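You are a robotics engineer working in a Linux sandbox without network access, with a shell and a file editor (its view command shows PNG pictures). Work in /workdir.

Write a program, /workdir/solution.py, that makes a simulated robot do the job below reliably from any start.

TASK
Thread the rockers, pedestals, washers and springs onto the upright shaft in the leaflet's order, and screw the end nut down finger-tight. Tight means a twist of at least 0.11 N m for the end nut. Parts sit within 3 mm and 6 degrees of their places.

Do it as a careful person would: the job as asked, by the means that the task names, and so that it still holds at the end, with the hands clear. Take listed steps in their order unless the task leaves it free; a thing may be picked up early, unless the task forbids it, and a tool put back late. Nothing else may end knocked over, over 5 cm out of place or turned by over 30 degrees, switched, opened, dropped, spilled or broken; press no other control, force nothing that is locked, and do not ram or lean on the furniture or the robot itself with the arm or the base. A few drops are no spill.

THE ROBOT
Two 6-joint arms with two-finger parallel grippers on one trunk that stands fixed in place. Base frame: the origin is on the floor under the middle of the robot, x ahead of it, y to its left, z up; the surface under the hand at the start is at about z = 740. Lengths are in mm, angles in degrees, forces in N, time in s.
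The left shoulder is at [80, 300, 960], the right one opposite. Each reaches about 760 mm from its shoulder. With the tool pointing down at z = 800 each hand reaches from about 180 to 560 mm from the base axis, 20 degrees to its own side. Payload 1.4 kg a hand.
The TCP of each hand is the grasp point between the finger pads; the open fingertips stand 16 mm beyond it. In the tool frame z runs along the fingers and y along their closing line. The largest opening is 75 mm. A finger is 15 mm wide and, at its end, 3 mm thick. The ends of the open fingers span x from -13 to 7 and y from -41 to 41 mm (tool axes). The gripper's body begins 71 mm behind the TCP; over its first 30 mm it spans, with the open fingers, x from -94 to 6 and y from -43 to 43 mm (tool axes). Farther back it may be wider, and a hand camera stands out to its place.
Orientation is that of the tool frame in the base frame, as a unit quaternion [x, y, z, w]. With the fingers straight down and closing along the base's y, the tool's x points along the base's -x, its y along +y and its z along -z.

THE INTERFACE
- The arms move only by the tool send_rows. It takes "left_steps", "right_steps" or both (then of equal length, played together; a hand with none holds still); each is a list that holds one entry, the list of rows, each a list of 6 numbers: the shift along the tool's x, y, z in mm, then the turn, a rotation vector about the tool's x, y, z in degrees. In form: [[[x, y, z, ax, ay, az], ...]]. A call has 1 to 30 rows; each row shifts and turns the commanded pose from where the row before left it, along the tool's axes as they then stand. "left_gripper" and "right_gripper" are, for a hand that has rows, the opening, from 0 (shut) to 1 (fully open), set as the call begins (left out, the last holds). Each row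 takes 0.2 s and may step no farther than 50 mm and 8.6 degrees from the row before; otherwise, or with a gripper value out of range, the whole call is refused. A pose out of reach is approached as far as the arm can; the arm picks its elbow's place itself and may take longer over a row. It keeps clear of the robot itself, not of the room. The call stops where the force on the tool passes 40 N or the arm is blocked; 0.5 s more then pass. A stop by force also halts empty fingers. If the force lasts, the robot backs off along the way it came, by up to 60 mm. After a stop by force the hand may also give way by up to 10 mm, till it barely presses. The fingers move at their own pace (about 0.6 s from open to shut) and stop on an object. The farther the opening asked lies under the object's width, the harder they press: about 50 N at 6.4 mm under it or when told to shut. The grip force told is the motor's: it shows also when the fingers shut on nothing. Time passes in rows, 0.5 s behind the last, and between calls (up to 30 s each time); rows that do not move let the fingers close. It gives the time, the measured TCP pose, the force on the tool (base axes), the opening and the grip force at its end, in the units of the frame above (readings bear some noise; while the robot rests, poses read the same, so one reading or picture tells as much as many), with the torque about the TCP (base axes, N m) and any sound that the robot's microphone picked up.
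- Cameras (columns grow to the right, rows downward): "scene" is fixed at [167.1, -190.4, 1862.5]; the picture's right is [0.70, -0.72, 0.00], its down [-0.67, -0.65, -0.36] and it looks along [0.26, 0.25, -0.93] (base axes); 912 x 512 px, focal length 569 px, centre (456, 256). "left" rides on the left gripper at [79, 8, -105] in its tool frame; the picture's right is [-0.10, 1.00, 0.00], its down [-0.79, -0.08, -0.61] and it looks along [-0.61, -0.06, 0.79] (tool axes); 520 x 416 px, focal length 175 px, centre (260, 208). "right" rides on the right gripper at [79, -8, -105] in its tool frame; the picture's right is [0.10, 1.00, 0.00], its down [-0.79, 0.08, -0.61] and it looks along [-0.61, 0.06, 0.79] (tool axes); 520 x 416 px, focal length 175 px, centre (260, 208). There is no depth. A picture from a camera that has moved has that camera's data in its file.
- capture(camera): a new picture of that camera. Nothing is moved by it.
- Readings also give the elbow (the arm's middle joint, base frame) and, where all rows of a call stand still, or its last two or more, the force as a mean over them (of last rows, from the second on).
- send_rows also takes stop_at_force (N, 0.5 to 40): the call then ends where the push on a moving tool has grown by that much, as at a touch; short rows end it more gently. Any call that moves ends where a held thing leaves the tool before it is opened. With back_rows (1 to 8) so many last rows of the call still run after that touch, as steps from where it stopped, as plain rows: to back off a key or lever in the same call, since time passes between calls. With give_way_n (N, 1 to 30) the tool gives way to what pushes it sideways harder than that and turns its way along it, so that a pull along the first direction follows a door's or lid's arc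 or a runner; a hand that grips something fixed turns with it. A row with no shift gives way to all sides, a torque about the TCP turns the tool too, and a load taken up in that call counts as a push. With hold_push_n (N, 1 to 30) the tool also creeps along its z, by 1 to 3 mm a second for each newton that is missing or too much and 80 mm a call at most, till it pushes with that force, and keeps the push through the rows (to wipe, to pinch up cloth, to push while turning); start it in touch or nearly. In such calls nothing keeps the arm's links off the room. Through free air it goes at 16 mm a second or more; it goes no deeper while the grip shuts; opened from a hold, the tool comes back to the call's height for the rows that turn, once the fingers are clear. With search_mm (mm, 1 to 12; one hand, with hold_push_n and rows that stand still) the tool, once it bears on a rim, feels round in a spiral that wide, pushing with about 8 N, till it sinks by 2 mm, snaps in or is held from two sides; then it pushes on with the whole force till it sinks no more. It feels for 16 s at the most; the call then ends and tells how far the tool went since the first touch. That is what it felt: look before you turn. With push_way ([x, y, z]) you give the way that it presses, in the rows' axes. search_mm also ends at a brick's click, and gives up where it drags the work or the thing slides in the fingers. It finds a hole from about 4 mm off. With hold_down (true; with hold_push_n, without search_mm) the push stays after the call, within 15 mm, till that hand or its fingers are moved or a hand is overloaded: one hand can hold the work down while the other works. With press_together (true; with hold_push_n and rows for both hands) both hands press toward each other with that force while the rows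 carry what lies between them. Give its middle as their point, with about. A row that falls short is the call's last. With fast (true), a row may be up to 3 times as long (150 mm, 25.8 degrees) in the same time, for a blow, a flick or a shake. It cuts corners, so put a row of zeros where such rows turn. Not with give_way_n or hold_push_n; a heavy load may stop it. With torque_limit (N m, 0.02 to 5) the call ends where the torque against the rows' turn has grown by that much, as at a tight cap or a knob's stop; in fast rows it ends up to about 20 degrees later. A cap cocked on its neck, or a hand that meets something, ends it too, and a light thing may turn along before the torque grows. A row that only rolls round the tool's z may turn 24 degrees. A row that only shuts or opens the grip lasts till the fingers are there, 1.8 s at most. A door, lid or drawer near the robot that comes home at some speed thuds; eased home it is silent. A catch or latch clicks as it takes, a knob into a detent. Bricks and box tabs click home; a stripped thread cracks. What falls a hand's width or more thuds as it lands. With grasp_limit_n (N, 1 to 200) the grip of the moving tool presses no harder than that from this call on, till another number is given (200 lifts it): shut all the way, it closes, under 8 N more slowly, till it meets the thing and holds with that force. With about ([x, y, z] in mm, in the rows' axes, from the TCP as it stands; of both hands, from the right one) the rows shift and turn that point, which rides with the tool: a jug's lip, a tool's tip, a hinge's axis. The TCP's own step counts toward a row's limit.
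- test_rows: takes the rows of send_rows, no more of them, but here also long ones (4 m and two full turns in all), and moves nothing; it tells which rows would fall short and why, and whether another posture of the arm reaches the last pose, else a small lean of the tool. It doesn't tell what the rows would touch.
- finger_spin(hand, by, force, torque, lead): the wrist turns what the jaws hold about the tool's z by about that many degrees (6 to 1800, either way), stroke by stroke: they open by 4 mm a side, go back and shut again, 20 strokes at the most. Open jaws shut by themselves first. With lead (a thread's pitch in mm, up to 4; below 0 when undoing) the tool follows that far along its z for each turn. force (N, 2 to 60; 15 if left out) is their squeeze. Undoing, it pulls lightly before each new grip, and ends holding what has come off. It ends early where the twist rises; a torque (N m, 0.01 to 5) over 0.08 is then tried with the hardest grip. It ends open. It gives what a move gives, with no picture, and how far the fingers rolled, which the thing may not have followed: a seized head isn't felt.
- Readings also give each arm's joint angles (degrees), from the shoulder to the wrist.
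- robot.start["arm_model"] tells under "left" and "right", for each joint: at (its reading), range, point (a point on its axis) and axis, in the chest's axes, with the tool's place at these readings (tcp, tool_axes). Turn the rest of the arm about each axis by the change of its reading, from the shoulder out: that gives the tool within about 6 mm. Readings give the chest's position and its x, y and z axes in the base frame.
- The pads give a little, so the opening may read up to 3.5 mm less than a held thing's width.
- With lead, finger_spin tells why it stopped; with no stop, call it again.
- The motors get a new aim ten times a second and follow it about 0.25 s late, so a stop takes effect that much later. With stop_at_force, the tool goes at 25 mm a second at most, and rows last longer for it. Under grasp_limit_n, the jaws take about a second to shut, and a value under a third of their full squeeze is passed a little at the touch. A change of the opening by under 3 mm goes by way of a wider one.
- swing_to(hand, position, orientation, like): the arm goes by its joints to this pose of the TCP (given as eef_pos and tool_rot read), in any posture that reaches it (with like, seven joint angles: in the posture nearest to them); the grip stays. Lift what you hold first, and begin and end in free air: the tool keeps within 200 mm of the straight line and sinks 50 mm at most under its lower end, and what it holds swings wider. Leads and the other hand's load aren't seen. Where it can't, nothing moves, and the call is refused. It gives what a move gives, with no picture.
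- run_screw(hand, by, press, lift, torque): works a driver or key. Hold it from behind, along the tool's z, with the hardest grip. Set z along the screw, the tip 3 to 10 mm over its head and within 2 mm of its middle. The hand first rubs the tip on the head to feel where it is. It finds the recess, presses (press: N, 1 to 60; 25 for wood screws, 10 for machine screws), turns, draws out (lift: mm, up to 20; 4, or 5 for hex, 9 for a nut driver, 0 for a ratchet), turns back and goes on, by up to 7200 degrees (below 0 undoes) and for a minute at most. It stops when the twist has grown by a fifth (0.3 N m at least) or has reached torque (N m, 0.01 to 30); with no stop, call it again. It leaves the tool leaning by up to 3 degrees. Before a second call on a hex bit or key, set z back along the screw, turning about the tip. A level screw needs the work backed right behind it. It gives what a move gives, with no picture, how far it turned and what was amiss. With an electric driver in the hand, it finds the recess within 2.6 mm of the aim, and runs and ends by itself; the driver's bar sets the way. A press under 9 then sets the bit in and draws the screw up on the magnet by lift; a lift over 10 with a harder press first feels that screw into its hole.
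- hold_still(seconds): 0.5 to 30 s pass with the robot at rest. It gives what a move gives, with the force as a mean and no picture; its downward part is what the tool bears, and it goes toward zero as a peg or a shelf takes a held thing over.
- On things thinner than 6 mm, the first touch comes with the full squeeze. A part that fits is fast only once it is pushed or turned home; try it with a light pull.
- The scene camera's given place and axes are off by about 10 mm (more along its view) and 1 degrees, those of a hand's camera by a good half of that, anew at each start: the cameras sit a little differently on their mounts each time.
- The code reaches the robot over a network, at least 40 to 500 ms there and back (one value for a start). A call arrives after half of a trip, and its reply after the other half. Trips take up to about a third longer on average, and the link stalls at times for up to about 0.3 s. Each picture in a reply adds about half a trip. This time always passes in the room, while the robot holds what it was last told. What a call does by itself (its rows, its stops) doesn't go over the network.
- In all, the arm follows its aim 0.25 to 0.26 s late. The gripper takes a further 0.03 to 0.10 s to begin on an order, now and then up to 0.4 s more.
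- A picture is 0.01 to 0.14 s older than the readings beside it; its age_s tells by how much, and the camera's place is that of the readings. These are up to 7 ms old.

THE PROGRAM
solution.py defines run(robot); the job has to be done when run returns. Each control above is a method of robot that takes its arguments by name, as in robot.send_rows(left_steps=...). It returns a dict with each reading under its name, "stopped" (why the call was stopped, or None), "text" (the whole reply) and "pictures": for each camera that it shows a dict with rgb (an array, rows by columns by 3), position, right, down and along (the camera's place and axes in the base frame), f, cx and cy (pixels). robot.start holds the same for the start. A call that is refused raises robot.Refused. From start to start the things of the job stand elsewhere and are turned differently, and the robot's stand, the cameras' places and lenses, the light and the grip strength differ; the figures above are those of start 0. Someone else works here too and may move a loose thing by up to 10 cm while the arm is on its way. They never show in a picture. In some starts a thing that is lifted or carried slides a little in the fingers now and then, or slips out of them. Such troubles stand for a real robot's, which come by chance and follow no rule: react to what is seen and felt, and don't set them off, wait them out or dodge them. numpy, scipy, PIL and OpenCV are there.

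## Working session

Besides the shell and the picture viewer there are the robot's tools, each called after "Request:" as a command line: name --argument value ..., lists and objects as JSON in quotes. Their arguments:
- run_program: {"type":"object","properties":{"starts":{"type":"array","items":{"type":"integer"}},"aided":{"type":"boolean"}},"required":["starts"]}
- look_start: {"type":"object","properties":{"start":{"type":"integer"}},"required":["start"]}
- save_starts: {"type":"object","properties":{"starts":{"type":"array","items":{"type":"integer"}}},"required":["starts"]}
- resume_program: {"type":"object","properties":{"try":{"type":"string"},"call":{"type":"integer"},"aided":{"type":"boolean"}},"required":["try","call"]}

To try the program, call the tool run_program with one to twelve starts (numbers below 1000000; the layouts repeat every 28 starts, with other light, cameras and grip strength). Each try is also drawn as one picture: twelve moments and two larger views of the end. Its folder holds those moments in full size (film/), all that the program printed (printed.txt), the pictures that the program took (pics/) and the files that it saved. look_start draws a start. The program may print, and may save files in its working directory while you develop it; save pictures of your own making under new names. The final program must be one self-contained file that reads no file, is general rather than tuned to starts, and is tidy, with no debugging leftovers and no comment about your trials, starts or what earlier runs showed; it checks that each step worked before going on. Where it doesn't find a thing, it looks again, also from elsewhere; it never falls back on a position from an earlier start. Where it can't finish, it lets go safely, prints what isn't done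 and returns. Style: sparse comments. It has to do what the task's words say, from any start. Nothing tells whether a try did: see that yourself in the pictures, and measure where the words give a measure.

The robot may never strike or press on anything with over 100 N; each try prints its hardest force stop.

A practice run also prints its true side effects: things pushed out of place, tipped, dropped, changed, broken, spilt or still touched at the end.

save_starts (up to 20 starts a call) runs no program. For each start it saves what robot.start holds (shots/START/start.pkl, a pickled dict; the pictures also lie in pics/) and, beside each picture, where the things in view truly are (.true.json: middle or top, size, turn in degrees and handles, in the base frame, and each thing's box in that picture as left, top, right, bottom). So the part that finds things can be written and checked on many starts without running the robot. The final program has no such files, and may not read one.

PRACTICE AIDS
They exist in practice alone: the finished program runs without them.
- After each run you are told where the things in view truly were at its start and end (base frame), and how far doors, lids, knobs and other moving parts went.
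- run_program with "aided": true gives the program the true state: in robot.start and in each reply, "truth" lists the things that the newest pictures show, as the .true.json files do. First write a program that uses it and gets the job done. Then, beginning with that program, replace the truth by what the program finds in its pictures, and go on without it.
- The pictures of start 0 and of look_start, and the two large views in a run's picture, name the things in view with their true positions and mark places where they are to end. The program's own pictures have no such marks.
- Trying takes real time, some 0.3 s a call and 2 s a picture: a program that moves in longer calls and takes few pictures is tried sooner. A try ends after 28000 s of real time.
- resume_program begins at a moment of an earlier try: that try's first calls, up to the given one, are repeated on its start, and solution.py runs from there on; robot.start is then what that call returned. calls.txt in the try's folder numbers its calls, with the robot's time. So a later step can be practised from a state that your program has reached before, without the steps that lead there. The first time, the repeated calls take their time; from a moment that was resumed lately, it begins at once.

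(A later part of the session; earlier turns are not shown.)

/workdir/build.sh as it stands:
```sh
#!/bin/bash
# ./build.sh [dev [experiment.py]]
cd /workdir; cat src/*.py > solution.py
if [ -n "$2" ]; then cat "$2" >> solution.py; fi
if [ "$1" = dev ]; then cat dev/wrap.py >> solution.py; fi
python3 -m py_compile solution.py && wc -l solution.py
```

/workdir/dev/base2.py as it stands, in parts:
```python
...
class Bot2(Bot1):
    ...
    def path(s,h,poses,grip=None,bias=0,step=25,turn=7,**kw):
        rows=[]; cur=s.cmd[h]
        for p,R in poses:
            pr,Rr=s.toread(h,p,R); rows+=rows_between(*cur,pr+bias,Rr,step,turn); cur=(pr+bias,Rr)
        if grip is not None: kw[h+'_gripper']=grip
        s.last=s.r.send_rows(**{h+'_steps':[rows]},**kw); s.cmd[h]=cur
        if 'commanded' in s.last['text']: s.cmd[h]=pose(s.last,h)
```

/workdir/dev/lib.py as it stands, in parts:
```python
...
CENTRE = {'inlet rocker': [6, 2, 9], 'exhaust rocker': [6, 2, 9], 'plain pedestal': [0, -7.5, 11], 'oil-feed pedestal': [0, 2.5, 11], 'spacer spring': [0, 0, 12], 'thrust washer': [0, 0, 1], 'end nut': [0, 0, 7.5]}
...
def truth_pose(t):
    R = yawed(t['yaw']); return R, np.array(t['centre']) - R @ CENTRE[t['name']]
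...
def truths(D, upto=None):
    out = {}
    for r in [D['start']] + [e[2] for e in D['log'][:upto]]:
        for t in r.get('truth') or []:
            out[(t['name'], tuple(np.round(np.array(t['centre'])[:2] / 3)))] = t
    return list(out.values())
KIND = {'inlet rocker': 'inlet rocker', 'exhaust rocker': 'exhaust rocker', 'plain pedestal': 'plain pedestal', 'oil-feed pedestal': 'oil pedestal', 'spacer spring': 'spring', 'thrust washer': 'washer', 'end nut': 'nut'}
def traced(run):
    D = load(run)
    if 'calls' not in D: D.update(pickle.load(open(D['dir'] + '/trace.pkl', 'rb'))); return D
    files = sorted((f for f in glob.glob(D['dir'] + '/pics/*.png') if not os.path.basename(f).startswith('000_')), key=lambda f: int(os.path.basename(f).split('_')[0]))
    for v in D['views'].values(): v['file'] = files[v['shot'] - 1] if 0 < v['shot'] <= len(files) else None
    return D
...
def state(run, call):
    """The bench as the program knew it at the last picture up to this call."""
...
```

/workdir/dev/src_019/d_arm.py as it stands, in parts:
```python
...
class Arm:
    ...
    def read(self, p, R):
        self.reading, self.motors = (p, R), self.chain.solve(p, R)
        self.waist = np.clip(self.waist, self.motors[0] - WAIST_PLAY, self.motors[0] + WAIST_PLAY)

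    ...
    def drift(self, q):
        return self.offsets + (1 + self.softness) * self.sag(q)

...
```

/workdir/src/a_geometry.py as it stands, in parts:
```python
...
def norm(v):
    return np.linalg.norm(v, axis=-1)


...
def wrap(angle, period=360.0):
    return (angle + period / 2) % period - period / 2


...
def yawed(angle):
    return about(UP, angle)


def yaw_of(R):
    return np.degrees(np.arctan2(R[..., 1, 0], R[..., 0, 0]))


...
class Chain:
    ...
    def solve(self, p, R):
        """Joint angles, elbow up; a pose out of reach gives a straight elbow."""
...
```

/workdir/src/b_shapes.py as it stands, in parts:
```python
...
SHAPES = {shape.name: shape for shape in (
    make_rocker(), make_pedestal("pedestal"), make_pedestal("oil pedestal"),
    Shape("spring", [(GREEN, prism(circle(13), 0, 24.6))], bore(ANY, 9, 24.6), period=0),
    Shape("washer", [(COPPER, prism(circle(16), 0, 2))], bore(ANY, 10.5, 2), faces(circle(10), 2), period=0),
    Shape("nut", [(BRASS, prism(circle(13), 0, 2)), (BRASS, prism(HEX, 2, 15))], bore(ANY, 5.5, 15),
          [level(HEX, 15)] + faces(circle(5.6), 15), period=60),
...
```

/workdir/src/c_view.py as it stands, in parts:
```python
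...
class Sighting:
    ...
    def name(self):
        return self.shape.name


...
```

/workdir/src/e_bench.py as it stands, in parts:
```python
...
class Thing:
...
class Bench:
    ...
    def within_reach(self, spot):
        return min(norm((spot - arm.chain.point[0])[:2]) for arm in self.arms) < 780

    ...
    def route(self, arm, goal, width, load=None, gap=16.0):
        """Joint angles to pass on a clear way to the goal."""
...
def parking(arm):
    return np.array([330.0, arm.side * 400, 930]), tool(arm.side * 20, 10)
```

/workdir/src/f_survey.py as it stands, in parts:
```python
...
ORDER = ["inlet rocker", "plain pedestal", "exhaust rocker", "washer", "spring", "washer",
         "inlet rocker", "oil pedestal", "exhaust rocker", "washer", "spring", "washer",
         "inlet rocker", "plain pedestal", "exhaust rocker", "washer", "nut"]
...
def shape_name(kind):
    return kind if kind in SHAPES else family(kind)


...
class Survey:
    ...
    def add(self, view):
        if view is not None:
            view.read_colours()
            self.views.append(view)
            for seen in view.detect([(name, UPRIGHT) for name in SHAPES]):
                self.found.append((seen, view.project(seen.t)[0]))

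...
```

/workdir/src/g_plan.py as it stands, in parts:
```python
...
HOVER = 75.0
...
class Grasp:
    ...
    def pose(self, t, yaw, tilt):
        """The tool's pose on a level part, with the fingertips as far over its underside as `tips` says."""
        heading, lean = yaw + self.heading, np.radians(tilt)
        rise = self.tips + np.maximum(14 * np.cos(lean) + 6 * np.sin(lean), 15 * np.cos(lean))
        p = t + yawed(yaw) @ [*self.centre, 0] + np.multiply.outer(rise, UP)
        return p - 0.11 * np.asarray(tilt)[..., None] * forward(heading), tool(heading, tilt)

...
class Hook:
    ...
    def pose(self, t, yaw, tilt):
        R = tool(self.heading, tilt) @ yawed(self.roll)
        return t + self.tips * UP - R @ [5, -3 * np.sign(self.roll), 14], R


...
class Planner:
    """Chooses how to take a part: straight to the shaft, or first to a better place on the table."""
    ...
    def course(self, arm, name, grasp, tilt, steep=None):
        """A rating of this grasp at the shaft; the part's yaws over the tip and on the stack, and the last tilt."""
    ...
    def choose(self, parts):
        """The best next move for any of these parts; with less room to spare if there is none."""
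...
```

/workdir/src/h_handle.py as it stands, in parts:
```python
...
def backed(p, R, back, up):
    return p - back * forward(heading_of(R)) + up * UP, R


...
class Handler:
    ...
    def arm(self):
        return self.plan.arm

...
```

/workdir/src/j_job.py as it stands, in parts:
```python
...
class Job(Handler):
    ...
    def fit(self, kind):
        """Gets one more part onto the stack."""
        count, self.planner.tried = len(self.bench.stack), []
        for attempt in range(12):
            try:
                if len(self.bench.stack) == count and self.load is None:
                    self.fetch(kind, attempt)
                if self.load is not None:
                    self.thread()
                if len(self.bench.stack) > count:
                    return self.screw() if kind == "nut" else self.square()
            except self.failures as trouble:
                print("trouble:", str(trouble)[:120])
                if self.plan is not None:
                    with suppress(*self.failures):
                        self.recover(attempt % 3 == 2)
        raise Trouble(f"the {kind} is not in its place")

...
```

Request:
run_program --starts '[4,6,8,10,12,13,16,20,21,22,23,24]' --aided true

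```text
start 4: the program ran to its end; ended at 101 s after 48 calls; force stops 0; side effects: none; picture: runs/020_start4/film.png
truly, at the start (base frame, mm): inlet rocker middle [425.0, 174.0, 749.0], turned -116.0 degrees; plain pedestal middle [367.0, -274.0, 751.0], turned 83.0 degrees; exhaust rocker middle [356.0, 60.0, 749.0], turned -12.0 degrees; thrust washer middle [495.0, -354.0, 757.0], turned -90.0 degrees; spacer spring middle [646.0, -78.0, 752.0], turned 130.0 degrees; thrust washer middle [495.0, -302.0, 757.0], turned -90.0 degrees; inlet rocker middle [343.0, 284.0, 749.0], turned 28.0 degrees; oil-feed pedestal middle [412.0, -31.0, 751.0], turned 27.0 degrees; exhaust rocker middle [509.0, 245.0, 749.0], turned 94.0 degrees; thrust washer middle [495.0, -250.0, 757.0], turned -90.0 degrees; spacer spring middle [669.0, -269.0, 752.0], turned -178.0 degrees; thrust washer middle [496.0, -198.0, 757.0], turned -91.0 degrees; inlet rocker middle [508.0, 366.0, 749.0], turned 22.0 degrees; plain pedestal middle [635.0, 33.0, 751.0], turned -165.0 degrees; exhaust rocker middle [598.0, 230.0, 749.0], turned 146.0 degrees; thrust washer middle [495.0, -146.0, 757.0], turned -90.0 degrees
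truly, at the end (base frame, mm): inlet rocker middle [425.0, 174.0, 749.0], turned -116.0 degrees; exhaust rocker middle [356.0, 60.0, 749.0], turned -12.0 degrees; thrust washer middle [495.0, -354.0, 757.0], turned -90.0 degrees; spacer spring middle [646.0, -78.0, 752.0], turned 130.0 degrees; thrust washer middle [495.0, -302.0, 757.0], turned -90.0 degrees; inlet rocker middle [343.0, 284.0, 749.0], turned 28.0 degrees; oil-feed pedestal middle [412.0, -31.0, 751.0], turned 27.0 degrees; exhaust rocker middle [509.0, 245.0, 749.0], turned 94.0 degrees; thrust washer middle [495.0, -250.0, 757.0], turned -90.0 degrees; spacer spring middle [669.0, -269.0, 752.0], turned -178.0 degrees; thrust washer middle [496.0, -198.0, 757.0], turned -91.0 degrees; inlet rocker middle [508.0, 366.0, 749.0], turned 22.0 degrees; plain pedestal middle [635.0, 33.0, 751.0], turned -165.0 degrees; exhaust rocker middle [598.0, 230.0, 749.0], turned 146.0 degrees
truly, parts that move: bronze bush slides from 0 (shut) to 24 (open) mm: 0 at the start, 0 to 0 on the way, 0 at the end
calls 48 cpu 26 stack 0 troubles 0

start 6: the program ran to its end; ended at 139 s after 56 calls; force stops 0; side effects: none; picture: runs/020_start6/film.png
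truly, at the start (base frame, mm): inlet rocker middle [385.0, 173.0, 749.0], turned 23.0 degrees; plain pedestal middle [416.0, -184.0, 751.0], turned -120.0 degrees; exhaust rocker middle [450.0, 445.0, 749.0], turned 70.0 degrees; thrust washer middle [495.0, -254.0, 757.0], turned -90.0 degrees; spacer spring middle [407.0, -265.0, 752.0], turned 56.0 degrees; thrust washer middle [495.0, -202.0, 757.0], turned -90.0 degrees; inlet rocker middle [618.0, 457.0, 749.0], turned 111.0 degrees; oil-feed pedestal middle [351.0, 44.0, 751.0], turned -97.0 degrees; exhaust rocker middle [344.0, 299.0, 749.0], turned 114.0 degrees; thrust washer middle [495.0, -150.0, 757.0], turned -90.0 degrees; spacer spring middle [344.0, 109.0, 752.0], turned 136.0 degrees; thrust washer middle [495.0, -98.0, 757.0], turned -90.0 degrees; inlet rocker middle [456.0, 312.0, 749.0], turned 100.0 degrees; plain pedestal middle [704.0, 149.0, 751.0], turned -104.0 degrees; exhaust rocker middle [591.0, 251.0, 749.0], turned -47.0 degrees; thrust washer middle [495.0, -46.0, 757.0], turned -90.0 degrees
truly, at the end (base frame, mm): inlet rocker middle [385.0, 173.0, 749.0], turned 23.0 degrees; plain pedestal middle [416.0, -184.0, 751.0], turned -120.0 degrees; thrust washer middle [495.0, -254.0, 757.0], turned -90.0 degrees; spacer spring middle [407.0, -265.0, 752.0], turned 56.0 degrees; thrust washer middle [495.0, -202.0, 757.0], turned -90.0 degrees; inlet rocker middle [618.0, 457.0, 749.0], turned 111.0 degrees; oil-feed pedestal middle [351.0, 44.0, 751.0], turned -97.0 degrees; exhaust rocker middle [344.0, 299.0, 749.0], turned 114.0 degrees; thrust washer middle [495.0, -150.0, 757.0], turned -90.0 degrees; spacer spring middle [344.0, 109.0, 752.0], turned 136.0 degrees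; inlet rocker middle [456.0, 312.0, 749.0], turned 100.0 degrees; plain pedestal middle [704.0, 149.0, 751.0], turned -104.0 degrees; exhaust rocker middle [591.0, 251.0, 749.0], turned -47.0 degrees; end nut middle [557.0, -14.0, 747.0], turned -28.0 degrees
calls 56 cpu 36 stack 0 troubles 0

start 8: the program ran to its end; ended at 113 s after 50 calls; force stops 0; side effects: none; picture: runs/020_start8/film.png
truly, at the start (base frame, mm): inlet rocker middle [292.0, 94.0, 749.0], turned -70.0 degrees; plain pedestal middle [573.0, -456.0, 751.0], turned 68.0 degrees; exhaust rocker middle [439.0, 84.0, 749.0], turned -68.0 degrees; thrust washer middle [445.0, -404.0, 757.0], turned -90.0 degrees; spacer spring middle [583.0, -44.0, 752.0], turned 70.0 degrees; thrust washer middle [445.0, -352.0, 757.0], turned -90.0 degrees; inlet rocker middle [425.0, 235.0, 749.0], turned -82.0 degrees; oil-feed pedestal middle [713.0, -278.0, 751.0], turned 171.0 degrees; exhaust rocker middle [527.0, 246.0, 749.0], turned -102.0 degrees; thrust washer middle [446.0, -300.0, 757.0], turned -84.0 degrees; spacer spring middle [345.0, -45.0, 752.0], turned 159.0 degrees; thrust washer middle [445.0, -248.0, 757.0], turned -90.0 degrees; inlet rocker middle [337.0, 208.0, 749.0], turned -28.0 degrees; plain pedestal middle [336.0, -208.0, 751.0], turned -76.0 degrees; exhaust rocker middle [565.0, 105.0, 749.0], turned -77.0 degrees; thrust washer middle [445.0, -196.0, 757.0], turned -90.0 degrees
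truly, at the end (base frame, mm): inlet rocker middle [292.0, 94.0, 749.0], turned -70.0 degrees; plain pedestal middle [573.0, -456.0, 751.0], turned 68.0 degrees; exhaust rocker middle [439.0, 84.0, 749.0], turned -68.0 degrees; thrust washer middle [445.0, -404.0, 757.0], turned -90.0 degrees; spacer spring middle [583.0, -44.0, 752.0], turned 70.0 degrees; thrust washer middle [445.0, -352.0, 757.0], turned -90.0 degrees; inlet rocker middle [425.0, 235.0, 749.0], turned -82.0 degrees; oil-feed pedestal middle [713.0, -278.0, 751.0], turned 171.0 degrees; exhaust rocker middle [527.0, 246.0, 749.0], turned -102.0 degrees; thrust washer middle [446.0, -300.0, 757.0], turned -84.0 degrees; spacer spring middle [345.0, -45.0, 752.0], turned 159.0 degrees; thrust washer middle [445.0, -248.0, 757.0], turned -90.0 degrees; inlet rocker middle [337.0, 208.0, 749.0], turned -28.0 degrees; plain pedestal middle [336.0, -208.0, 751.0], turned -76.0 degrees; exhaust rocker middle [565.0, 105.0, 749.0], turned -77.0 degrees; thrust washer middle [445.0, -196.0, 757.0], turned -90.0 degrees
calls 50 cpu 30 stack 0 troubles 0

start 10: the program ran to its end; ended at 101 s after 48 calls; force stops 0; side effects: none; picture: runs/020_start10/film.png
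truly, at the start (base frame, mm): inlet rocker middle [365.0, 219.0, 749.0], turned -55.0 degrees; plain pedestal middle [637.0, -339.0, 751.0], turned -23.0 degrees; exhaust rocker middle [591.0, 15.0, 749.0], turned 55.0 degrees; thrust washer middle [445.0, -354.0, 757.0], turned -90.0 degrees; spacer spring middle [274.0, 10.0, 752.0], turned 95.0 degrees; thrust washer middle [445.0, -302.0, 757.0], turned -90.0 degrees; inlet rocker middle [270.0, 180.0, 749.0], turned -104.0 degrees; oil-feed pedestal middle [643.0, -211.0, 751.0], turned 165.0 degrees; exhaust rocker middle [352.0, -45.0, 749.0], turned -167.0 degrees; thrust washer middle [445.0, -250.0, 757.0], turned -90.0 degrees; spacer spring middle [374.0, -186.0, 752.0], turned 68.0 degrees; thrust washer middle [445.0, -198.0, 757.0], turned -90.0 degrees; inlet rocker middle [369.0, 120.0, 749.0], turned -43.0 degrees; plain pedestal middle [589.0, -76.0, 751.0], turned -19.0 degrees; exhaust rocker middle [579.0, 242.0, 749.0], turned 98.0 degrees; thrust washer middle [445.0, -146.0, 757.0], turned -90.0 degrees
truly, at the end (base frame, mm): plain pedestal middle [637.0, -339.0, 751.0], turned -23.0 degrees; exhaust rocker middle [591.0, 15.0, 749.0], turned 55.0 degrees; thrust washer middle [445.0, -354.0, 757.0], turned -90.0 degrees; spacer spring middle [274.0, 10.0, 752.0], turned 95.0 degrees; thrust washer middle [445.0, -302.0, 757.0], turned -90.0 degrees; oil-feed pedestal middle [643.0, -211.0, 751.0], turned 165.0 degrees; exhaust rocker middle [352.0, -45.0, 749.0], turned -167.0 degrees; thrust washer middle [445.0, -250.0, 757.0], turned -90.0 degrees; spacer spring middle [374.0, -186.0, 752.0], turned 68.0 degrees; thrust washer middle [445.0, -198.0, 757.0], turned -90.0 degrees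; inlet rocker middle [369.0, 120.0, 749.0], turned -43.0 degrees; plain pedestal middle [589.0, -76.0, 751.0], turned -19.0 degrees; exhaust rocker middle [579.0, 242.0, 749.0], turned 98.0 degrees; thrust washer middle [445.0, -146.0, 757.0], turned -90.0 degrees; end nut middle [531.0, -341.0, 747.0], turned 22.0 degrees
calls 48 cpu 27 stack 0 troubles 0

start 12: the program ran to its end; ended at 117 s after 48 calls; force stops 0; side effects: none; picture: runs/020_start12/film.png
truly, at the start (base frame, mm): inlet rocker middle [374.0, -14.0, 749.0], turned -47.0 degrees; plain pedestal middle [440.0, -503.0, 751.0], turned 34.0 degrees; exhaust rocker middle [342.0, 249.0, 749.0], turned 58.0 degrees; thrust washer middle [445.0, -404.0, 757.0], turned -90.0 degrees; spacer spring middle [487.0, 76.0, 752.0], turned 52.0 degrees; thrust washer middle [445.0, -352.0, 757.0], turned -90.0 degrees; inlet rocker middle [461.0, 274.0, 749.0], turned -103.0 degrees; oil-feed pedestal middle [612.0, -130.0, 751.0], turned 80.0 degrees; exhaust rocker middle [343.0, -134.0, 749.0], turned -33.0 degrees; thrust washer middle [445.0, -300.0, 757.0], turned -90.0 degrees; spacer spring middle [404.0, 77.0, 752.0], turned -113.0 degrees; thrust washer middle [445.0, -248.0, 757.0], turned -90.0 degrees; inlet rocker middle [304.0, 103.0, 749.0], turned 29.0 degrees; plain pedestal middle [571.0, -242.0, 751.0], turned -24.0 degrees; exhaust rocker middle [562.0, 70.0, 749.0], turned -110.0 degrees; thrust washer middle [445.0, -196.0, 757.0], turned -90.0 degrees
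truly, at the end (base frame, mm): inlet rocker middle [374.0, -14.0, 749.0], turned -47.0 degrees; plain pedestal middle [440.0, -503.0, 751.0], turned 34.0 degrees; exhaust rocker middle [342.0, 249.0, 749.0], turned 58.0 degrees; thrust washer middle [445.0, -404.0, 757.0], turned -90.0 degrees; spacer spring middle [487.0, 76.0, 752.0], turned 52.0 degrees; thrust washer middle [445.0, -352.0, 757.0], turned -90.0 degrees; inlet rocker middle [461.0, 274.0, 749.0], turned -103.0 degrees; oil-feed pedestal middle [612.0, -130.0, 751.0], turned 80.0 degrees; exhaust rocker middle [343.0, -134.0, 749.0], turned -33.0 degrees; thrust washer middle [445.0, -300.0, 757.0], turned -90.0 degrees; spacer spring middle [404.0, 77.0, 752.0], turned -113.0 degrees; thrust washer middle [445.0, -248.0, 757.0], turned -90.0 degrees; inlet rocker middle [304.0, 103.0, 749.0], turned 29.0 degrees; plain pedestal middle [571.0, -242.0, 751.0], turned -24.0 degrees; exhaust rocker middle [562.0, 70.0, 749.0], turned -110.0 degrees; end nut middle [561.0, -309.0, 747.0], turned 167.0 degrees
calls 48 cpu 31 stack 0 troubles 0

start 13: the program ran to its end; ended at 132 s after 52 calls; force stops 0; side effects: none; picture: runs/020_start13/film.png
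truly, at the start (base frame, mm): inlet rocker middle [582.0, 242.0, 749.0], turned 114.0 degrees; plain pedestal middle [585.0, -169.0, 751.0], turned 59.0 degrees; exhaust rocker middle [646.0, 374.0, 749.0], turned 97.0 degrees; thrust washer middle [495.0, -254.0, 757.0], turned -90.0 degrees; spacer spring middle [668.0, -168.0, 752.0], turned 91.0 degrees; thrust washer middle [495.0, -202.0, 757.0], turned -90.0 degrees; inlet rocker middle [390.0, 159.0, 749.0], turned 9.0 degrees; oil-feed pedestal middle [516.0, -380.0, 751.0], turned -39.0 degrees; exhaust rocker middle [425.0, 280.0, 749.0], turned 114.0 degrees; thrust washer middle [495.0, -150.0, 757.0], turned -90.0 degrees; spacer spring middle [642.0, -5.0, 752.0], turned -164.0 degrees; thrust washer middle [495.0, -98.0, 757.0], turned -90.0 degrees; inlet rocker middle [496.0, 381.0, 749.0], turned -23.0 degrees; plain pedestal middle [366.0, -55.0, 751.0], turned -167.0 degrees; exhaust rocker middle [349.0, 290.0, 749.0], turned 105.0 degrees; thrust washer middle [495.0, -46.0, 757.0], turned -90.0 degrees
truly, at the end (base frame, mm): inlet rocker middle [582.0, 242.0, 749.0], turned 114.0 degrees; plain pedestal middle [585.0, -169.0, 751.0], turned 59.0 degrees; exhaust rocker middle [646.0, 374.0, 749.0], turned 97.0 degrees; thrust washer middle [495.0, -254.0, 757.0], turned -90.0 degrees; spacer spring middle [668.0, -168.0, 752.0], turned 91.0 degrees; thrust washer middle [495.0, -202.0, 757.0], turned -90.0 degrees; inlet rocker middle [390.0, 159.0, 749.0], turned 9.0 degrees; oil-feed pedestal middle [516.0, -380.0, 751.0], turned -39.0 degrees; exhaust rocker middle [425.0, 280.0, 749.0], turned 114.0 degrees; thrust washer middle [495.0, -150.0, 757.0], turned -90.0 degrees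; spacer spring middle [642.0, -5.0, 752.0], turned -164.0 degrees; thrust washer middle [495.0, -98.0, 757.0], turned -90.0 degrees; inlet rocker middle [496.0, 381.0, 749.0], turned -23.0 degrees; exhaust rocker middle [349.0, 290.0, 749.0], turned 105.0 degrees; thrust washer middle [495.0, -46.0, 757.0], turned -90.0 degrees; end nut middle [395.0, 74.0, 747.0], turned 150.0 degrees
calls 52 cpu 34 stack 0 troubles 0

start 16: the program ran to its end; ended at 107 s after 48 calls; force stops 0; side effects: none; picture: runs/020_start16/film.png
truly, at the start (base frame, mm): inlet rocker middle [493.0, 235.0, 749.0], turned 134.0 degrees; plain pedestal middle [521.0, -437.0, 751.0], turned 151.0 degrees; exhaust rocker middle [598.0, 413.0, 749.0], turned -85.0 degrees; thrust washer middle [495.0, -304.0, 757.0], turned -90.0 degrees; spacer spring middle [414.0, -208.0, 752.0], turned 12.0 degrees; thrust washer middle [495.0, -252.0, 757.0], turned -90.0 degrees; inlet rocker middle [397.0, 8.0, 749.0], turned 91.0 degrees; oil-feed pedestal middle [626.0, 116.0, 751.0], turned -168.0 degrees; exhaust rocker middle [332.0, 223.0, 749.0], turned 146.0 degrees; thrust washer middle [495.0, -200.0, 757.0], turned -90.0 degrees; spacer spring middle [324.0, -23.0, 752.0], turned 169.0 degrees; thrust washer middle [495.0, -148.0, 757.0], turned -90.0 degrees; inlet rocker middle [494.0, -28.0, 749.0], turned 164.0 degrees; plain pedestal middle [634.0, -75.0, 751.0], turned -169.0 degrees; exhaust rocker middle [605.0, 188.0, 749.0], turned 1.0 degrees; thrust washer middle [495.0, -96.0, 757.0], turned -90.0 degrees
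truly, at the end (base frame, mm): inlet rocker middle [493.0, 235.0, 749.0], turned 134.0 degrees; plain pedestal middle [521.0, -437.0, 751.0], turned 151.0 degrees; exhaust rocker middle [598.0, 413.0, 749.0], turned -85.0 degrees; thrust washer middle [495.0, -304.0, 757.0], turned -90.0 degrees; thrust washer middle [495.0, -252.0, 757.0], turned -90.0 degrees; inlet rocker middle [397.0, 8.0, 749.0], turned 91.0 degrees; oil-feed pedestal middle [626.0, 116.0, 751.0], turned -168.0 degrees; exhaust rocker middle [332.0, 223.0, 749.0], turned 146.0 degrees; thrust washer middle [495.0, -200.0, 757.0], turned -90.0 degrees; spacer spring middle [324.0, -23.0, 752.0], turned 169.0 degrees; plain pedestal middle [634.0, -75.0, 751.0], turned -169.0 degrees; exhaust rocker middle [605.0, 188.0, 749.0], turned 1.0 degrees; end nut middle [370.0, -92.0, 747.0], turned 91.0 degrees
calls 48 cpu 25 stack 0 troubles 0

start 20: the program ran to its end; ended at 99 s after 48 calls; force stops 0; side effects: none; picture: runs/020_start20/film.png
truly, at the start (base frame, mm): inlet rocker middle [644.0, -35.0, 749.0], turned 87.0 degrees; plain pedestal middle [414.0, -181.0, 751.0], turned -52.0 degrees; exhaust rocker middle [464.0, 400.0, 749.0], turned 108.0 degrees; thrust washer middle [495.0, -354.0, 757.0], turned -90.0 degrees; spacer spring middle [592.0, -84.0, 752.0], turned -154.0 degrees; thrust washer middle [495.0, -302.0, 757.0], turned -90.0 degrees; inlet rocker middle [588.0, 150.0, 749.0], turned -20.0 degrees; oil-feed pedestal middle [345.0, 14.0, 751.0], turned -138.0 degrees; exhaust rocker middle [465.0, 209.0, 749.0], turned -97.0 degrees; thrust washer middle [495.0, -250.0, 757.0], turned -90.0 degrees; spacer spring middle [367.0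, 121.0, 752.0], turned -111.0 degrees; thrust washer middle [495.0, -198.0, 757.0], turned -90.0 degrees; inlet rocker middle [464.0, 297.0, 749.0], turned -177.0 degrees; plain pedestal middle [402.0, -362.0, 751.0], turned -9.0 degrees; exhaust rocker middle [351.0, 286.0, 749.0], turned -58.0 degrees; thrust washer middle [495.0, -146.0, 757.0], turned -90.0 degrees
truly, at the end (base frame, mm): inlet rocker middle [644.0, -35.0, 749.0], turned 87.0 degrees; plain pedestal middle [414.0, -181.0, 751.0], turned -52.0 degrees; exhaust rocker middle [464.0, 400.0, 749.0], turned 108.0 degrees; thrust washer middle [495.0, -354.0, 757.0], turned -90.0 degrees; spacer spring middle [592.0, -84.0, 752.0], turned -154.0 degrees; thrust washer middle [495.0, -302.0, 757.0], turned -90.0 degrees; inlet rocker middle [588.0, 150.0, 749.0], turned -20.0 degrees; oil-feed pedestal middle [345.0, 14.0, 751.0], turned -138.0 degrees; exhaust rocker middle [465.0, 209.0, 749.0], turned -97.0 degrees; thrust washer middle [495.0, -250.0, 757.0], turned -90.0 degrees; spacer spring middle [367.0, 121.0, 752.0], turned -111.0 degrees; thrust washer middle [495.0, -198.0, 757.0], turned -90.0 degrees; inlet rocker middle [464.0, 297.0, 749.0], turned -177.0 degrees; plain pedestal middle [402.0, -362.0, 751.0], turned -9.0 degrees; exhaust rocker middle [351.0, 286.0, 749.0], turned -58.0 degrees; end nut middle [568.0, -146.0, 747.0], turned -34.0 degrees
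calls 48 cpu 27 stack 0 troubles 0

start 21: the program ran to its end; ended at 115 s after 48 calls; force stops 0; side effects: none; picture: runs/020_start21/film.png
truly, at the start (base frame, mm): inlet rocker middle [316.0, 94.0, 749.0], turned 129.0 degrees; plain pedestal middle [529.0, -168.0, 751.0], turned -39.0 degrees; exhaust rocker middle [425.0, 81.0, 749.0], turned 109.0 degrees; thrust washer middle [445.0, -404.0, 757.0], turned -90.0 degrees; spacer spring middle [654.0, -369.0, 752.0], turned 75.0 degrees; thrust washer middle [445.0, -352.0, 757.0], turned -90.0 degrees; inlet rocker middle [492.0, 219.0, 749.0], turned 137.0 degrees; oil-feed pedestal middle [549.0, -435.0, 751.0], turned -57.0 degrees; exhaust rocker middle [370.0, -161.0, 749.0], turned -44.0 degrees; thrust washer middle [445.0, -300.0, 757.0], turned -90.0 degrees; spacer spring middle [362.0, -361.0, 752.0], turned -2.0 degrees; thrust washer middle [445.0, -248.0, 757.0], turned -90.0 degrees; inlet rocker middle [358.0, 298.0, 749.0], turned -118.0 degrees; plain pedestal middle [647.0, -51.0, 751.0], turned -90.0 degrees; exhaust rocker middle [373.0, 192.0, 749.0], turned 12.0 degrees; thrust washer middle [445.0, -196.0, 757.0], turned -90.0 degrees
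truly, at the end (base frame, mm): inlet rocker middle [316.0, 94.0, 749.0], turned 129.0 degrees; plain pedestal middle [529.0, -168.0, 751.0], turned -39.0 degrees; exhaust rocker middle [425.0, 81.0, 749.0], turned 109.0 degrees; thrust washer middle [445.0, -404.0, 757.0], turned -90.0 degrees; spacer spring middle [654.0, -369.0, 752.0], turned 75.0 degrees; thrust washer middle [445.0, -352.0, 757.0], turned -90.0 degrees; inlet rocker middle [492.0, 219.0, 749.0], turned 137.0 degrees; oil-feed pedestal middle [549.0, -435.0, 751.0], turned -57.0 degrees; exhaust rocker middle [370.0, -161.0, 749.0], turned -44.0 degrees; thrust washer middle [445.0, -300.0, 757.0], turned -90.0 degrees; inlet rocker middle [358.0, 298.0, 749.0], turned -118.0 degrees; plain pedestal middle [647.0, -51.0, 751.0], turned -90.0 degrees; exhaust rocker middle [373.0, 192.0, 749.0], turned 12.0 degrees; end nut middle [319.0, -269.0, 747.0], turned -122.0 degrees; leaflet middle [673.0, 249.0, 873.0], turned -83.0 degrees; flange nut middle [355.0, 791.0, 746.0], turned -90.0 degrees
calls 48 cpu 28 stack 0 troubles 0

start 22: the program ran to its end; ended at 117 s after 50 calls; force stops 0; side effects: none; picture: runs/020_start22/film.png
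truly, at the start (base frame, mm): inlet rocker middle [607.0, 149.0, 749.0], turned -104.0 degrees; plain pedestal middle [649.0, -313.0, 751.0], turned -93.0 degrees; exhaust rocker middle [390.0, 445.0, 749.0], turned 147.0 degrees; thrust washer middle [445.0, -304.0, 757.0], turned -90.0 degrees; spacer spring middle [710.0, -156.0, 752.0], turned -109.0 degrees; thrust washer middle [445.0, -252.0, 757.0], turned -90.0 degrees; inlet rocker middle [358.0, 330.0, 749.0], turned -173.0 degrees; oil-feed pedestal middle [672.0, -42.0, 751.0], turned -143.0 degrees; exhaust rocker middle [491.0, 315.0, 749.0], turned -176.0 degrees; thrust washer middle [445.0, -200.0, 757.0], turned -90.0 degrees; spacer spring middle [549.0, -402.0, 752.0], turned 153.0 degrees; thrust washer middle [445.0, -148.0, 757.0], turned -90.0 degrees; inlet rocker middle [349.0, -105.0, 749.0], turned 82.0 degrees; plain pedestal middle [313.0, 93.0, 751.0], turned -142.0 degrees; exhaust rocker middle [411.0, 212.0, 749.0], turned -72.0 degrees; thrust washer middle [445.0, -96.0, 757.0], turned -90.0 degrees
truly, at the end (base frame, mm): inlet rocker middle [607.0, 149.0, 749.0], turned -104.0 degrees; plain pedestal middle [649.0, -313.0, 751.0], turned -93.0 degrees; exhaust rocker middle [390.0, 445.0, 749.0], turned 147.0 degrees; thrust washer middle [445.0, -304.0, 757.0], turned -90.0 degrees; spacer spring middle [710.0, -156.0, 752.0], turned -109.0 degrees; thrust washer middle [445.0, -252.0, 757.0], turned -90.0 degrees; inlet rocker middle [358.0, 330.0, 749.0], turned -173.0 degrees; oil-feed pedestal middle [672.0, -42.0, 751.0], turned -143.0 degrees; exhaust rocker middle [491.0, 315.0, 749.0], turned -176.0 degrees; thrust washer middle [445.0, -200.0, 757.0], turned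 -90.0 degrees; spacer spring middle [549.0, -402.0, 752.0], turned 153.0 degrees; thrust washer middle [445.0, -148.0, 757.0], turned -90.0 degrees; inlet rocker middle [349.0, -105.0, 749.0], turned 82.0 degrees; plain pedestal middle [313.0, 93.0, 751.0], turned -142.0 degrees; exhaust rocker middle [411.0, 212.0, 749.0], turned -72.0 degrees; end nut middle [504.0, -118.0, 747.0], turned 130.0 degrees
calls 50 cpu 30 stack 0 troubles 0

start 23: the program ran to its end; ended at 110 s after 48 calls; force stops 0; side effects: none; picture: runs/020_start23/film.png
truly, at the start (base frame, mm): inlet rocker middle [474.0, 298.0, 749.0], turned 17.0 degrees; plain pedestal middle [323.0, -189.0, 751.0], turned 124.0 degrees; exhaust rocker middle [333.0, 390.0, 749.0], turned 176.0 degrees; thrust washer middle [445.0, -354.0, 757.0], turned -90.0 degrees; spacer spring middle [293.0, 3.0, 752.0], turned -158.0 degrees; thrust washer middle [445.0, -302.0, 757.0], turned -90.0 degrees; inlet rocker middle [448.0, 407.0, 749.0], turned 22.0 degrees; oil-feed pedestal middle [617.0, -21.0, 751.0], turned 113.0 degrees; exhaust rocker middle [592.0, 166.0, 749.0], turned 51.0 degrees; thrust washer middle [445.0, -250.0, 757.0], turned -90.0 degrees; spacer spring middle [604.0, -117.0, 752.0], turned -33.0 degrees; thrust washer middle [445.0, -198.0, 757.0], turned -90.0 degrees; inlet rocker middle [361.0, 129.0, 749.0], turned -114.0 degrees; plain pedestal middle [355.0, -346.0, 751.0], turned 137.0 degrees; exhaust rocker middle [307.0, 266.0, 749.0], turned -28.0 degrees; thrust washer middle [445.0, -146.0, 757.0], turned -90.0 degrees
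truly, at the end (base frame, mm): inlet rocker middle [474.0, 298.0, 749.0], turned 17.0 degrees; exhaust rocker middle [333.0, 390.0, 749.0], turned 176.0 degrees; thrust washer middle [445.0, -354.0, 757.0], turned -90.0 degrees; spacer spring middle [293.0, 3.0, 752.0], turned -158.0 degrees; thrust washer middle [445.0, -302.0, 757.0], turned -90.0 degrees; inlet rocker middle [448.0, 407.0, 749.0], turned 22.0 degrees; oil-feed pedestal middle [617.0, -21.0, 751.0], turned 113.0 degrees; exhaust rocker middle [592.0, 166.0, 749.0], turned 51.0 degrees; thrust washer middle [445.0, -250.0, 757.0], turned -90.0 degrees; spacer spring middle [604.0, -117.0, 752.0], turned -33.0 degrees; thrust washer middle [445.0, -198.0, 757.0], turned -90.0 degrees; inlet rocker middle [361.0, 129.0, 749.0], turned -114.0 degrees; plain pedestal middle [355.0, -346.0, 751.0], turned 137.0 degrees; exhaust rocker middle [307.0, 266.0, 749.0], turned -28.0 degrees; thrust washer middle [445.0, -146.0, 757.0], turned -90.0 degrees; end nut middle [701.0, -219.0, 747.0], turned 38.0 degrees
calls 48 cpu 26 stack 0 troubles 0

start 24: the program ran to its end; ended at 113 s after 48 calls; force stops 0; side effects: none; picture: runs/020_start24/film.png
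truly, at the start (base frame, mm): inlet rocker middle [608.0, -1.0, 749.0], turned -112.0 degrees; plain pedestal middle [376.0, -376.0, 751.0], turned -76.0 degrees; exhaust rocker middle [488.0, 94.0, 749.0], turned 89.0 degrees; thrust washer middle [495.0, -454.0, 757.0], turned -90.0 degrees; spacer spring middle [722.0, -220.0, 752.0], turned 99.0 degrees; thrust washer middle [495.0, -402.0, 757.0], turned -90.0 degrees; inlet rocker middle [386.0, 199.0, 749.0], turned -58.0 degrees; oil-feed pedestal middle [643.0, -448.0, 751.0], turned -149.0 degrees; exhaust rocker middle [442.0, -6.0, 749.0], turned -15.0 degrees; thrust washer middle [495.0, -350.0, 757.0], turned -90.0 degrees; spacer spring middle [349.0, -131.0, 752.0], turned 143.0 degrees; thrust washer middle [495.0, -298.0, 757.0], turned -90.0 degrees; inlet rocker middle [378.0, 91.0, 749.0], turned 37.0 degrees; plain pedestal middle [621.0, -208.0, 751.0], turned 50.0 degrees; exhaust rocker middle [513.0, 197.0, 749.0], turned 66.0 degrees; thrust washer middle [495.0, -246.0, 757.0], turned -90.0 degrees
truly, at the end (base frame, mm): inlet rocker middle [608.0, -1.0, 749.0], turned -112.0 degrees; plain pedestal middle [376.0, -376.0, 751.0], turned -76.0 degrees; exhaust rocker middle [488.0, 94.0, 749.0], turned 89.0 degrees; thrust washer middle [495.0, -454.0, 757.0], turned -90.0 degrees; spacer spring middle [722.0, -220.0, 752.0], turned 99.0 degrees; thrust washer middle [495.0, -402.0, 757.0], turned -90.0 degrees; inlet rocker middle [386.0, 199.0, 749.0], turned -58.0 degrees; oil-feed pedestal middle [643.0, -448.0, 751.0], turned -149.0 degrees; exhaust rocker middle [442.0, -6.0, 749.0], turned -15.0 degrees; thrust washer middle [495.0, -350.0, 757.0], turned -90.0 degrees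; thrust washer middle [495.0, -298.0, 757.0], turned -90.0 degrees; inlet rocker middle [378.0, 91.0, 749.0], turned 37.0 degrees; plain pedestal middle [621.0, -208.0, 751.0], turned 50.0 degrees; exhaust rocker middle [445.0, 249.0, 749.0], turned 62.0 degrees; thrust washer middle [495.0, -246.0, 757.0], turned -90.0 degrees; end nut middle [386.0, -235.0, 747.0], turned -54.0 degrees
calls 48 cpu 26 stack 0 troubles 0
```

```bash
cd /workdir; export OMP_NUM_THREADS=1; cat > dev/chk.py <<'E'
# survey result against the truth:  python3 dev/chk.py RUN...
exec(open('/workdir/dev/lib.py').read())
for run in sys.argv[1:]:
    D = traced(os.path.basename(run)); end = min([k for k, s in D['out'] if s.startswith('missing')]); k = min(i for i in D['views'] if i > end); things = D['views'][k]['things']
    T = [t for t in truths(D, k) if t['name'] in CENTRE]; E = []; bad = []; used = set()
    for t in T:
        R, p = truth_pose(t); j = min(range(len(things)), key=lambda j: norm(things[j][2] - p) + 99 * (things[j][0] in ('rack', 'fixture')))
        if norm(things[j][2] - p) > 25: bad.append(('miss', t['name'], p.round().tolist())); continue
        if things[j][3] != KIND[t['name']]: bad.append(('kind', t['name'], things[j][3]))
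        E.append(np.r_[(things[j][2] - p)[:2], wrap(yaw_of(things[j][1]) - t['yaw']) if SHAPES[things[j][0]].period == 360 else np.nan]); used.add(j)
    E = np.array(E); f = [x for x in things if x[0] == 'fixture'][0]
    print(os.path.basename(run)[4:], [s for _, s in D['out'] if s.startswith('missing')][0], 'mean', np.nanmean(E, 0), 'sd', np.nanstd(E, 0), 'fixyaw %.1f' % wrap(yaw_of(f[1]), 180), bad, 'extra', [(x[3], x[2][:2].round().tolist()) for j, x in enumerate(things) if j not in used and x[0] not in ('rack', 'fixture')])
E
python3 dev/chk.py runs/020_*; ls runs/020_start4 runs/020_start4/pics | head -20; grep -l "bush" shots/*/pics/*.true.json | head
```

```text
start10 missing [] mean [-0.1 -0.3  0.2] sd [1.4 1.  0.3] fixyaw -0.4 [] extra []
start12 missing [] mean [ 0.  -0.1  0.5] sd [0.6 0.7 0.7] fixyaw -0.1 [] extra []
start13 missing [] mean [0.9 1.  0.6] sd [0.5 0.7 0.4] fixyaw 0.1 [] extra []
start16 missing [] mean [0.8 0.5 0.4] sd [0.6 0.7 0.3] fixyaw 0.1 [] extra []
start20 missing [] mean [1.  0.7 0.6] sd [0.6 1.1 0.4] fixyaw 0.0 [] extra []
start21 missing [] mean [-0.2  0.6  0.6] sd [0.4 0.7 0.5] fixyaw -0.1 [] extra []
start22 missing [] mean [0.2 0.6 0.5] sd [0.9 0.5 0.4] fixyaw 0.2 [] extra []
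start23 missing [] mean [0.6 0.5 0.8] sd [0.8 1.1 0.5] fixyaw 0.1 [] extra [('nut', [703.0, -219.0])]
start24 missing [] mean [ 1.  -1.4  0.6] sd [0.8 0.8 0.7] fixyaw -0.2 [('miss', 'exhaust rocker', [444.0, 243.0, 740.0])] extra []
start4 missing [] mean [1.2 0.3 0.6] sd [0.8 0.9 0.5] fixyaw -0.2 [] extra []
start6 missing [] mean [0.2 1.  0.7] sd [0.5 1.1 0.6] fixyaw 0.1 [] extra [('nut', [557.0, -13.0])]
start8 missing [] mean [1.4 0.  0.4] sd [0.6 0.6 0.5] fixyaw 0.1 [] extra [('nut', [482.0, -487.0])]
runs/020_start4:
calls.txt
film
film.png
log.pkl
pics
printed.txt
solution.py

runs/020_start4/pics:
000_left.json
000_left.png
000_right.json
000_right.png
000_scene.json
000_scene.png
003_left.json
003_left.png
005_left.json
005_left.png
```

View /workdir/runs/020_start4/film.png

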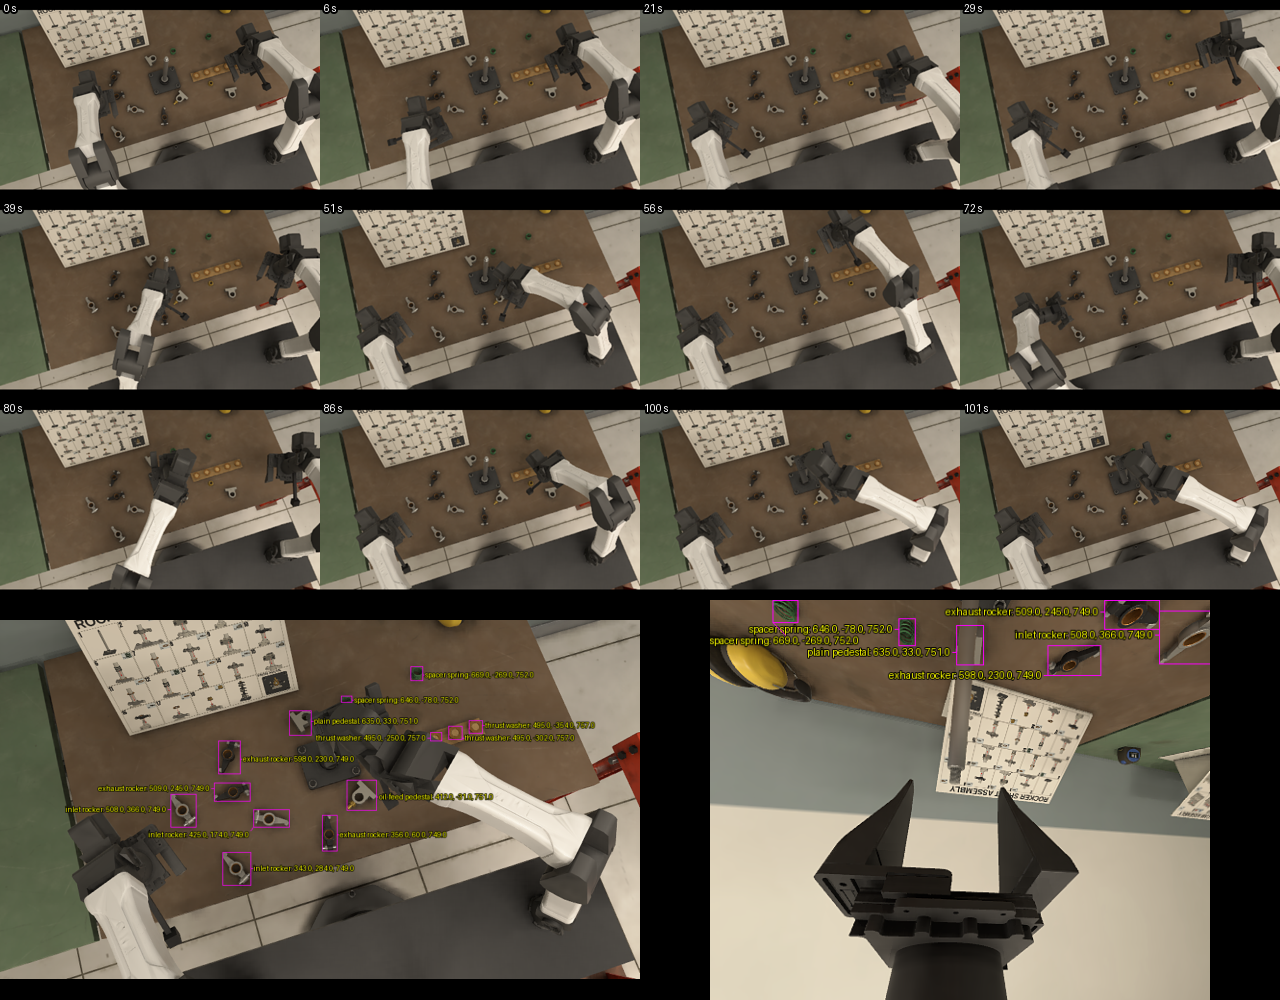

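```bash
cd /workdir; export OMP_NUM_THREADS=1; cat > dev/pl2.py <<'E'
# offline planner on real survey states:  python3 dev/pl2.py RUN...
exec(open('/workdir/dev/lib.py').read())
def put(arm, p, R):
    q = arm.solve(p, R); q = q - arm.drift(q); arm.read(*arm.chain.pose(q)); arm.waist = arm.motors[0]
for run in sys.argv[1:]:
    run = os.path.basename(run); D = traced(run); end = min([k for k, s in D['out'] if s.startswith('missing')]); k = min(i for i in D['views'] if i > end)
    D, bench = state(run, k); bench.things = [x for x in bench.things if bench.within_reach(x.t)]; pl = Planner(bench); out = []; t0 = time.time()
    for kind in ORDER:
        word = ''; pl.tried = []; th = None
        for k in range(7):
            cands = [x for x in bench.things if x.kind == kind]
            if not cands: word += '?'; break
            p = pl.choose(cands)
            if p is None: word += 'FAIL%s' % cands[0].t[:2].round(); th = cands[0]; break
            th = p.thing; a = p.arm; put(a, *parking(a)); mark = '!' * int((2.5 - pl.gap) / 3)
            try: bench.route(a, a.solve(*backed(*p.pose, 0, 45 if isinstance(p.grasp, Hook) else HOVER)), 75)
            except Trouble: word += 'NOWAY '; continue
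            if isinstance(p.grasp, Hook): th.t = th.t + p.goal; word += 'd%.0f%s>' % (-p.score, mark)
            elif p.goal: th.t, th.R = p.goal[0], yawed(p.goal[1]); word += '%s%.0f%s>' % (a.name[0], -p.score, mark)
            else:
                word += '%s%.0f%s' % (a.name[0].upper(), -p.score, mark); c = pl.course(a, th.name, p.grasp, p.tilt)
                if c[1][2] > 60: word += '^'
                break
        else: word += 'LOOP'
        out.append(word)
        if th: bench.things.remove(th)
        bench.stack.append(Thing(shape_name(kind), yawed(-90), np.r_[bench.fixture.t[:2], bench.top]))
    print(run[4:], int(bench.fixture.t[0]), ' '.join(out), 't%.0f' % (time.time() - t0), flush=True)
E
(python3 dev/pl2.py runs/020_start{4,6,8,10,12,13} runs/019_start{3,7} > /tmp/o1 2>&1 &); python3 dev/pl2.py runs/020_start{16,20,21,22,23,24} runs/019_start{17,27} > /tmp/o2 2>&1; sleep 15; cat /tmp/o1 /tmp/o2
```

```text
start4 520 L5^ r2>L1 L5^ R8^ R1^ R8^ L6^ r1>R1 L16^ R8 R1 R8 L7 l13>L1 l3>L3 R8 L1 t10
start6 519 L2^ L1 L4^ R8^ L1^ R8^ L15^ l2>L1 L2^ R8 L1 R8 l8>L3 l12>L1 l2>L2 R8 L10 t12
start8 470 L3^ r0>R1 L3^ R8^ L1^ R8^ R1^ r10>R2 L1^ R8 L1 R8 l1>R1 r5>L1 L1 R8 R1 t11
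start10 470 L4^ R1 R4^ L8^ L1^ R8^ L5^ r9>R2 l2>L2^ R8 L1 R8 L6 r3>R1 r5>L1 R8 R2 t14
start12 470 L9^ R2 L3^ L8^ L1^ R8^ L3^ r13>R4 L3^ R8 L1 R8 l1>R2 r4>R1 L1 R8 R1 t12
start13 520 L2^ L1 l2>L2^ R8^ R6^ R8^ L2^ R3 l2>L2^ R8 r1>L1 R8 l3>L2 r4>L2 d-29>l5>L2 R8 L1 t20
start3 570 L4^ R2 L4^ R8^ L1^ R8^ L5^ d-26>r12>L1 L4^ R8 R5 R8 l10>R10 l3>L1 d-29>l16>R12^ R8 NOWAY NOWAY NOWAY NOWAY d28!!>d-17>L1 t22
start7 470 R4^ r1>L2 L5^ R8^ L1^ R8^ R3^ r1>R1 L4^ R8 L1 R8 l2>R1 d-23>R8 L9 L8 R1 t12
start16 520 l3>L3^ r3>R2 L4^ R8^ L1^ R8^ r2>L2^ L1 l2>L2^ R8 L1 R8 d-24>R4 r5>L1 l5>L3 R8 L1 t19
start20 520 L7^ R2 L2^ L8^ L1^ R8^ l3>L2^ l0>L1 R3^ R8 R1 L8 d-25>r6>L3 R16 l4>L3 R8 R1 t13
start21 469 l3>L3^ r0>R1 L1^ R8^ R1^ R8^ l1>R2^ R1 L2^ R8 R1 R8 l1>R1 d-25>r11>R2 l1>R1 R8 R1 t21
start22 469 L3^ R11 L4^ R8^ R1^ R8^ r1>L1^ L6 l1>L1^ R8 R1 R8 l1>L2 l0>L1 l1>L2 R8 R3 t18
start23 470 L2^ r2>L1 L7^ L8^ L1^ R8^ R1^ r5>L1 l1>R2^ R8 R1 R8 L1 r2>R1 l2>L1 R8 R1 t14
start24 520 L7^ r0>R1 L6^ R8^ R1^ R8^ R3^ R2 l1>R2^ R8 R1 R8 d-27>L11 r5>R1 l2>R2 R8 R1 t17
start17 520 l2>L2^ R3 L2^ R8^ L1^ R8^ l3>L2^ d-26>r19>L1 L6^ R8 L1 R8 d-29>L17^ r5>L1 l4>L2 L8 L1 t21
start27 569 L6^ R1 L4^ R8^ L1^ R8^ L5^ r16>L1 r5>L5^ R8 R6 R8 L7 d-19>r16>L1 l9>L9^ R8 R1 t15
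```

```bash
cd /workdir; sed -i 's/for attempt in range(12):/for attempt in range(16):/' src/j_job.py; ./build.sh dev
```

```text
2066 solution.py
```

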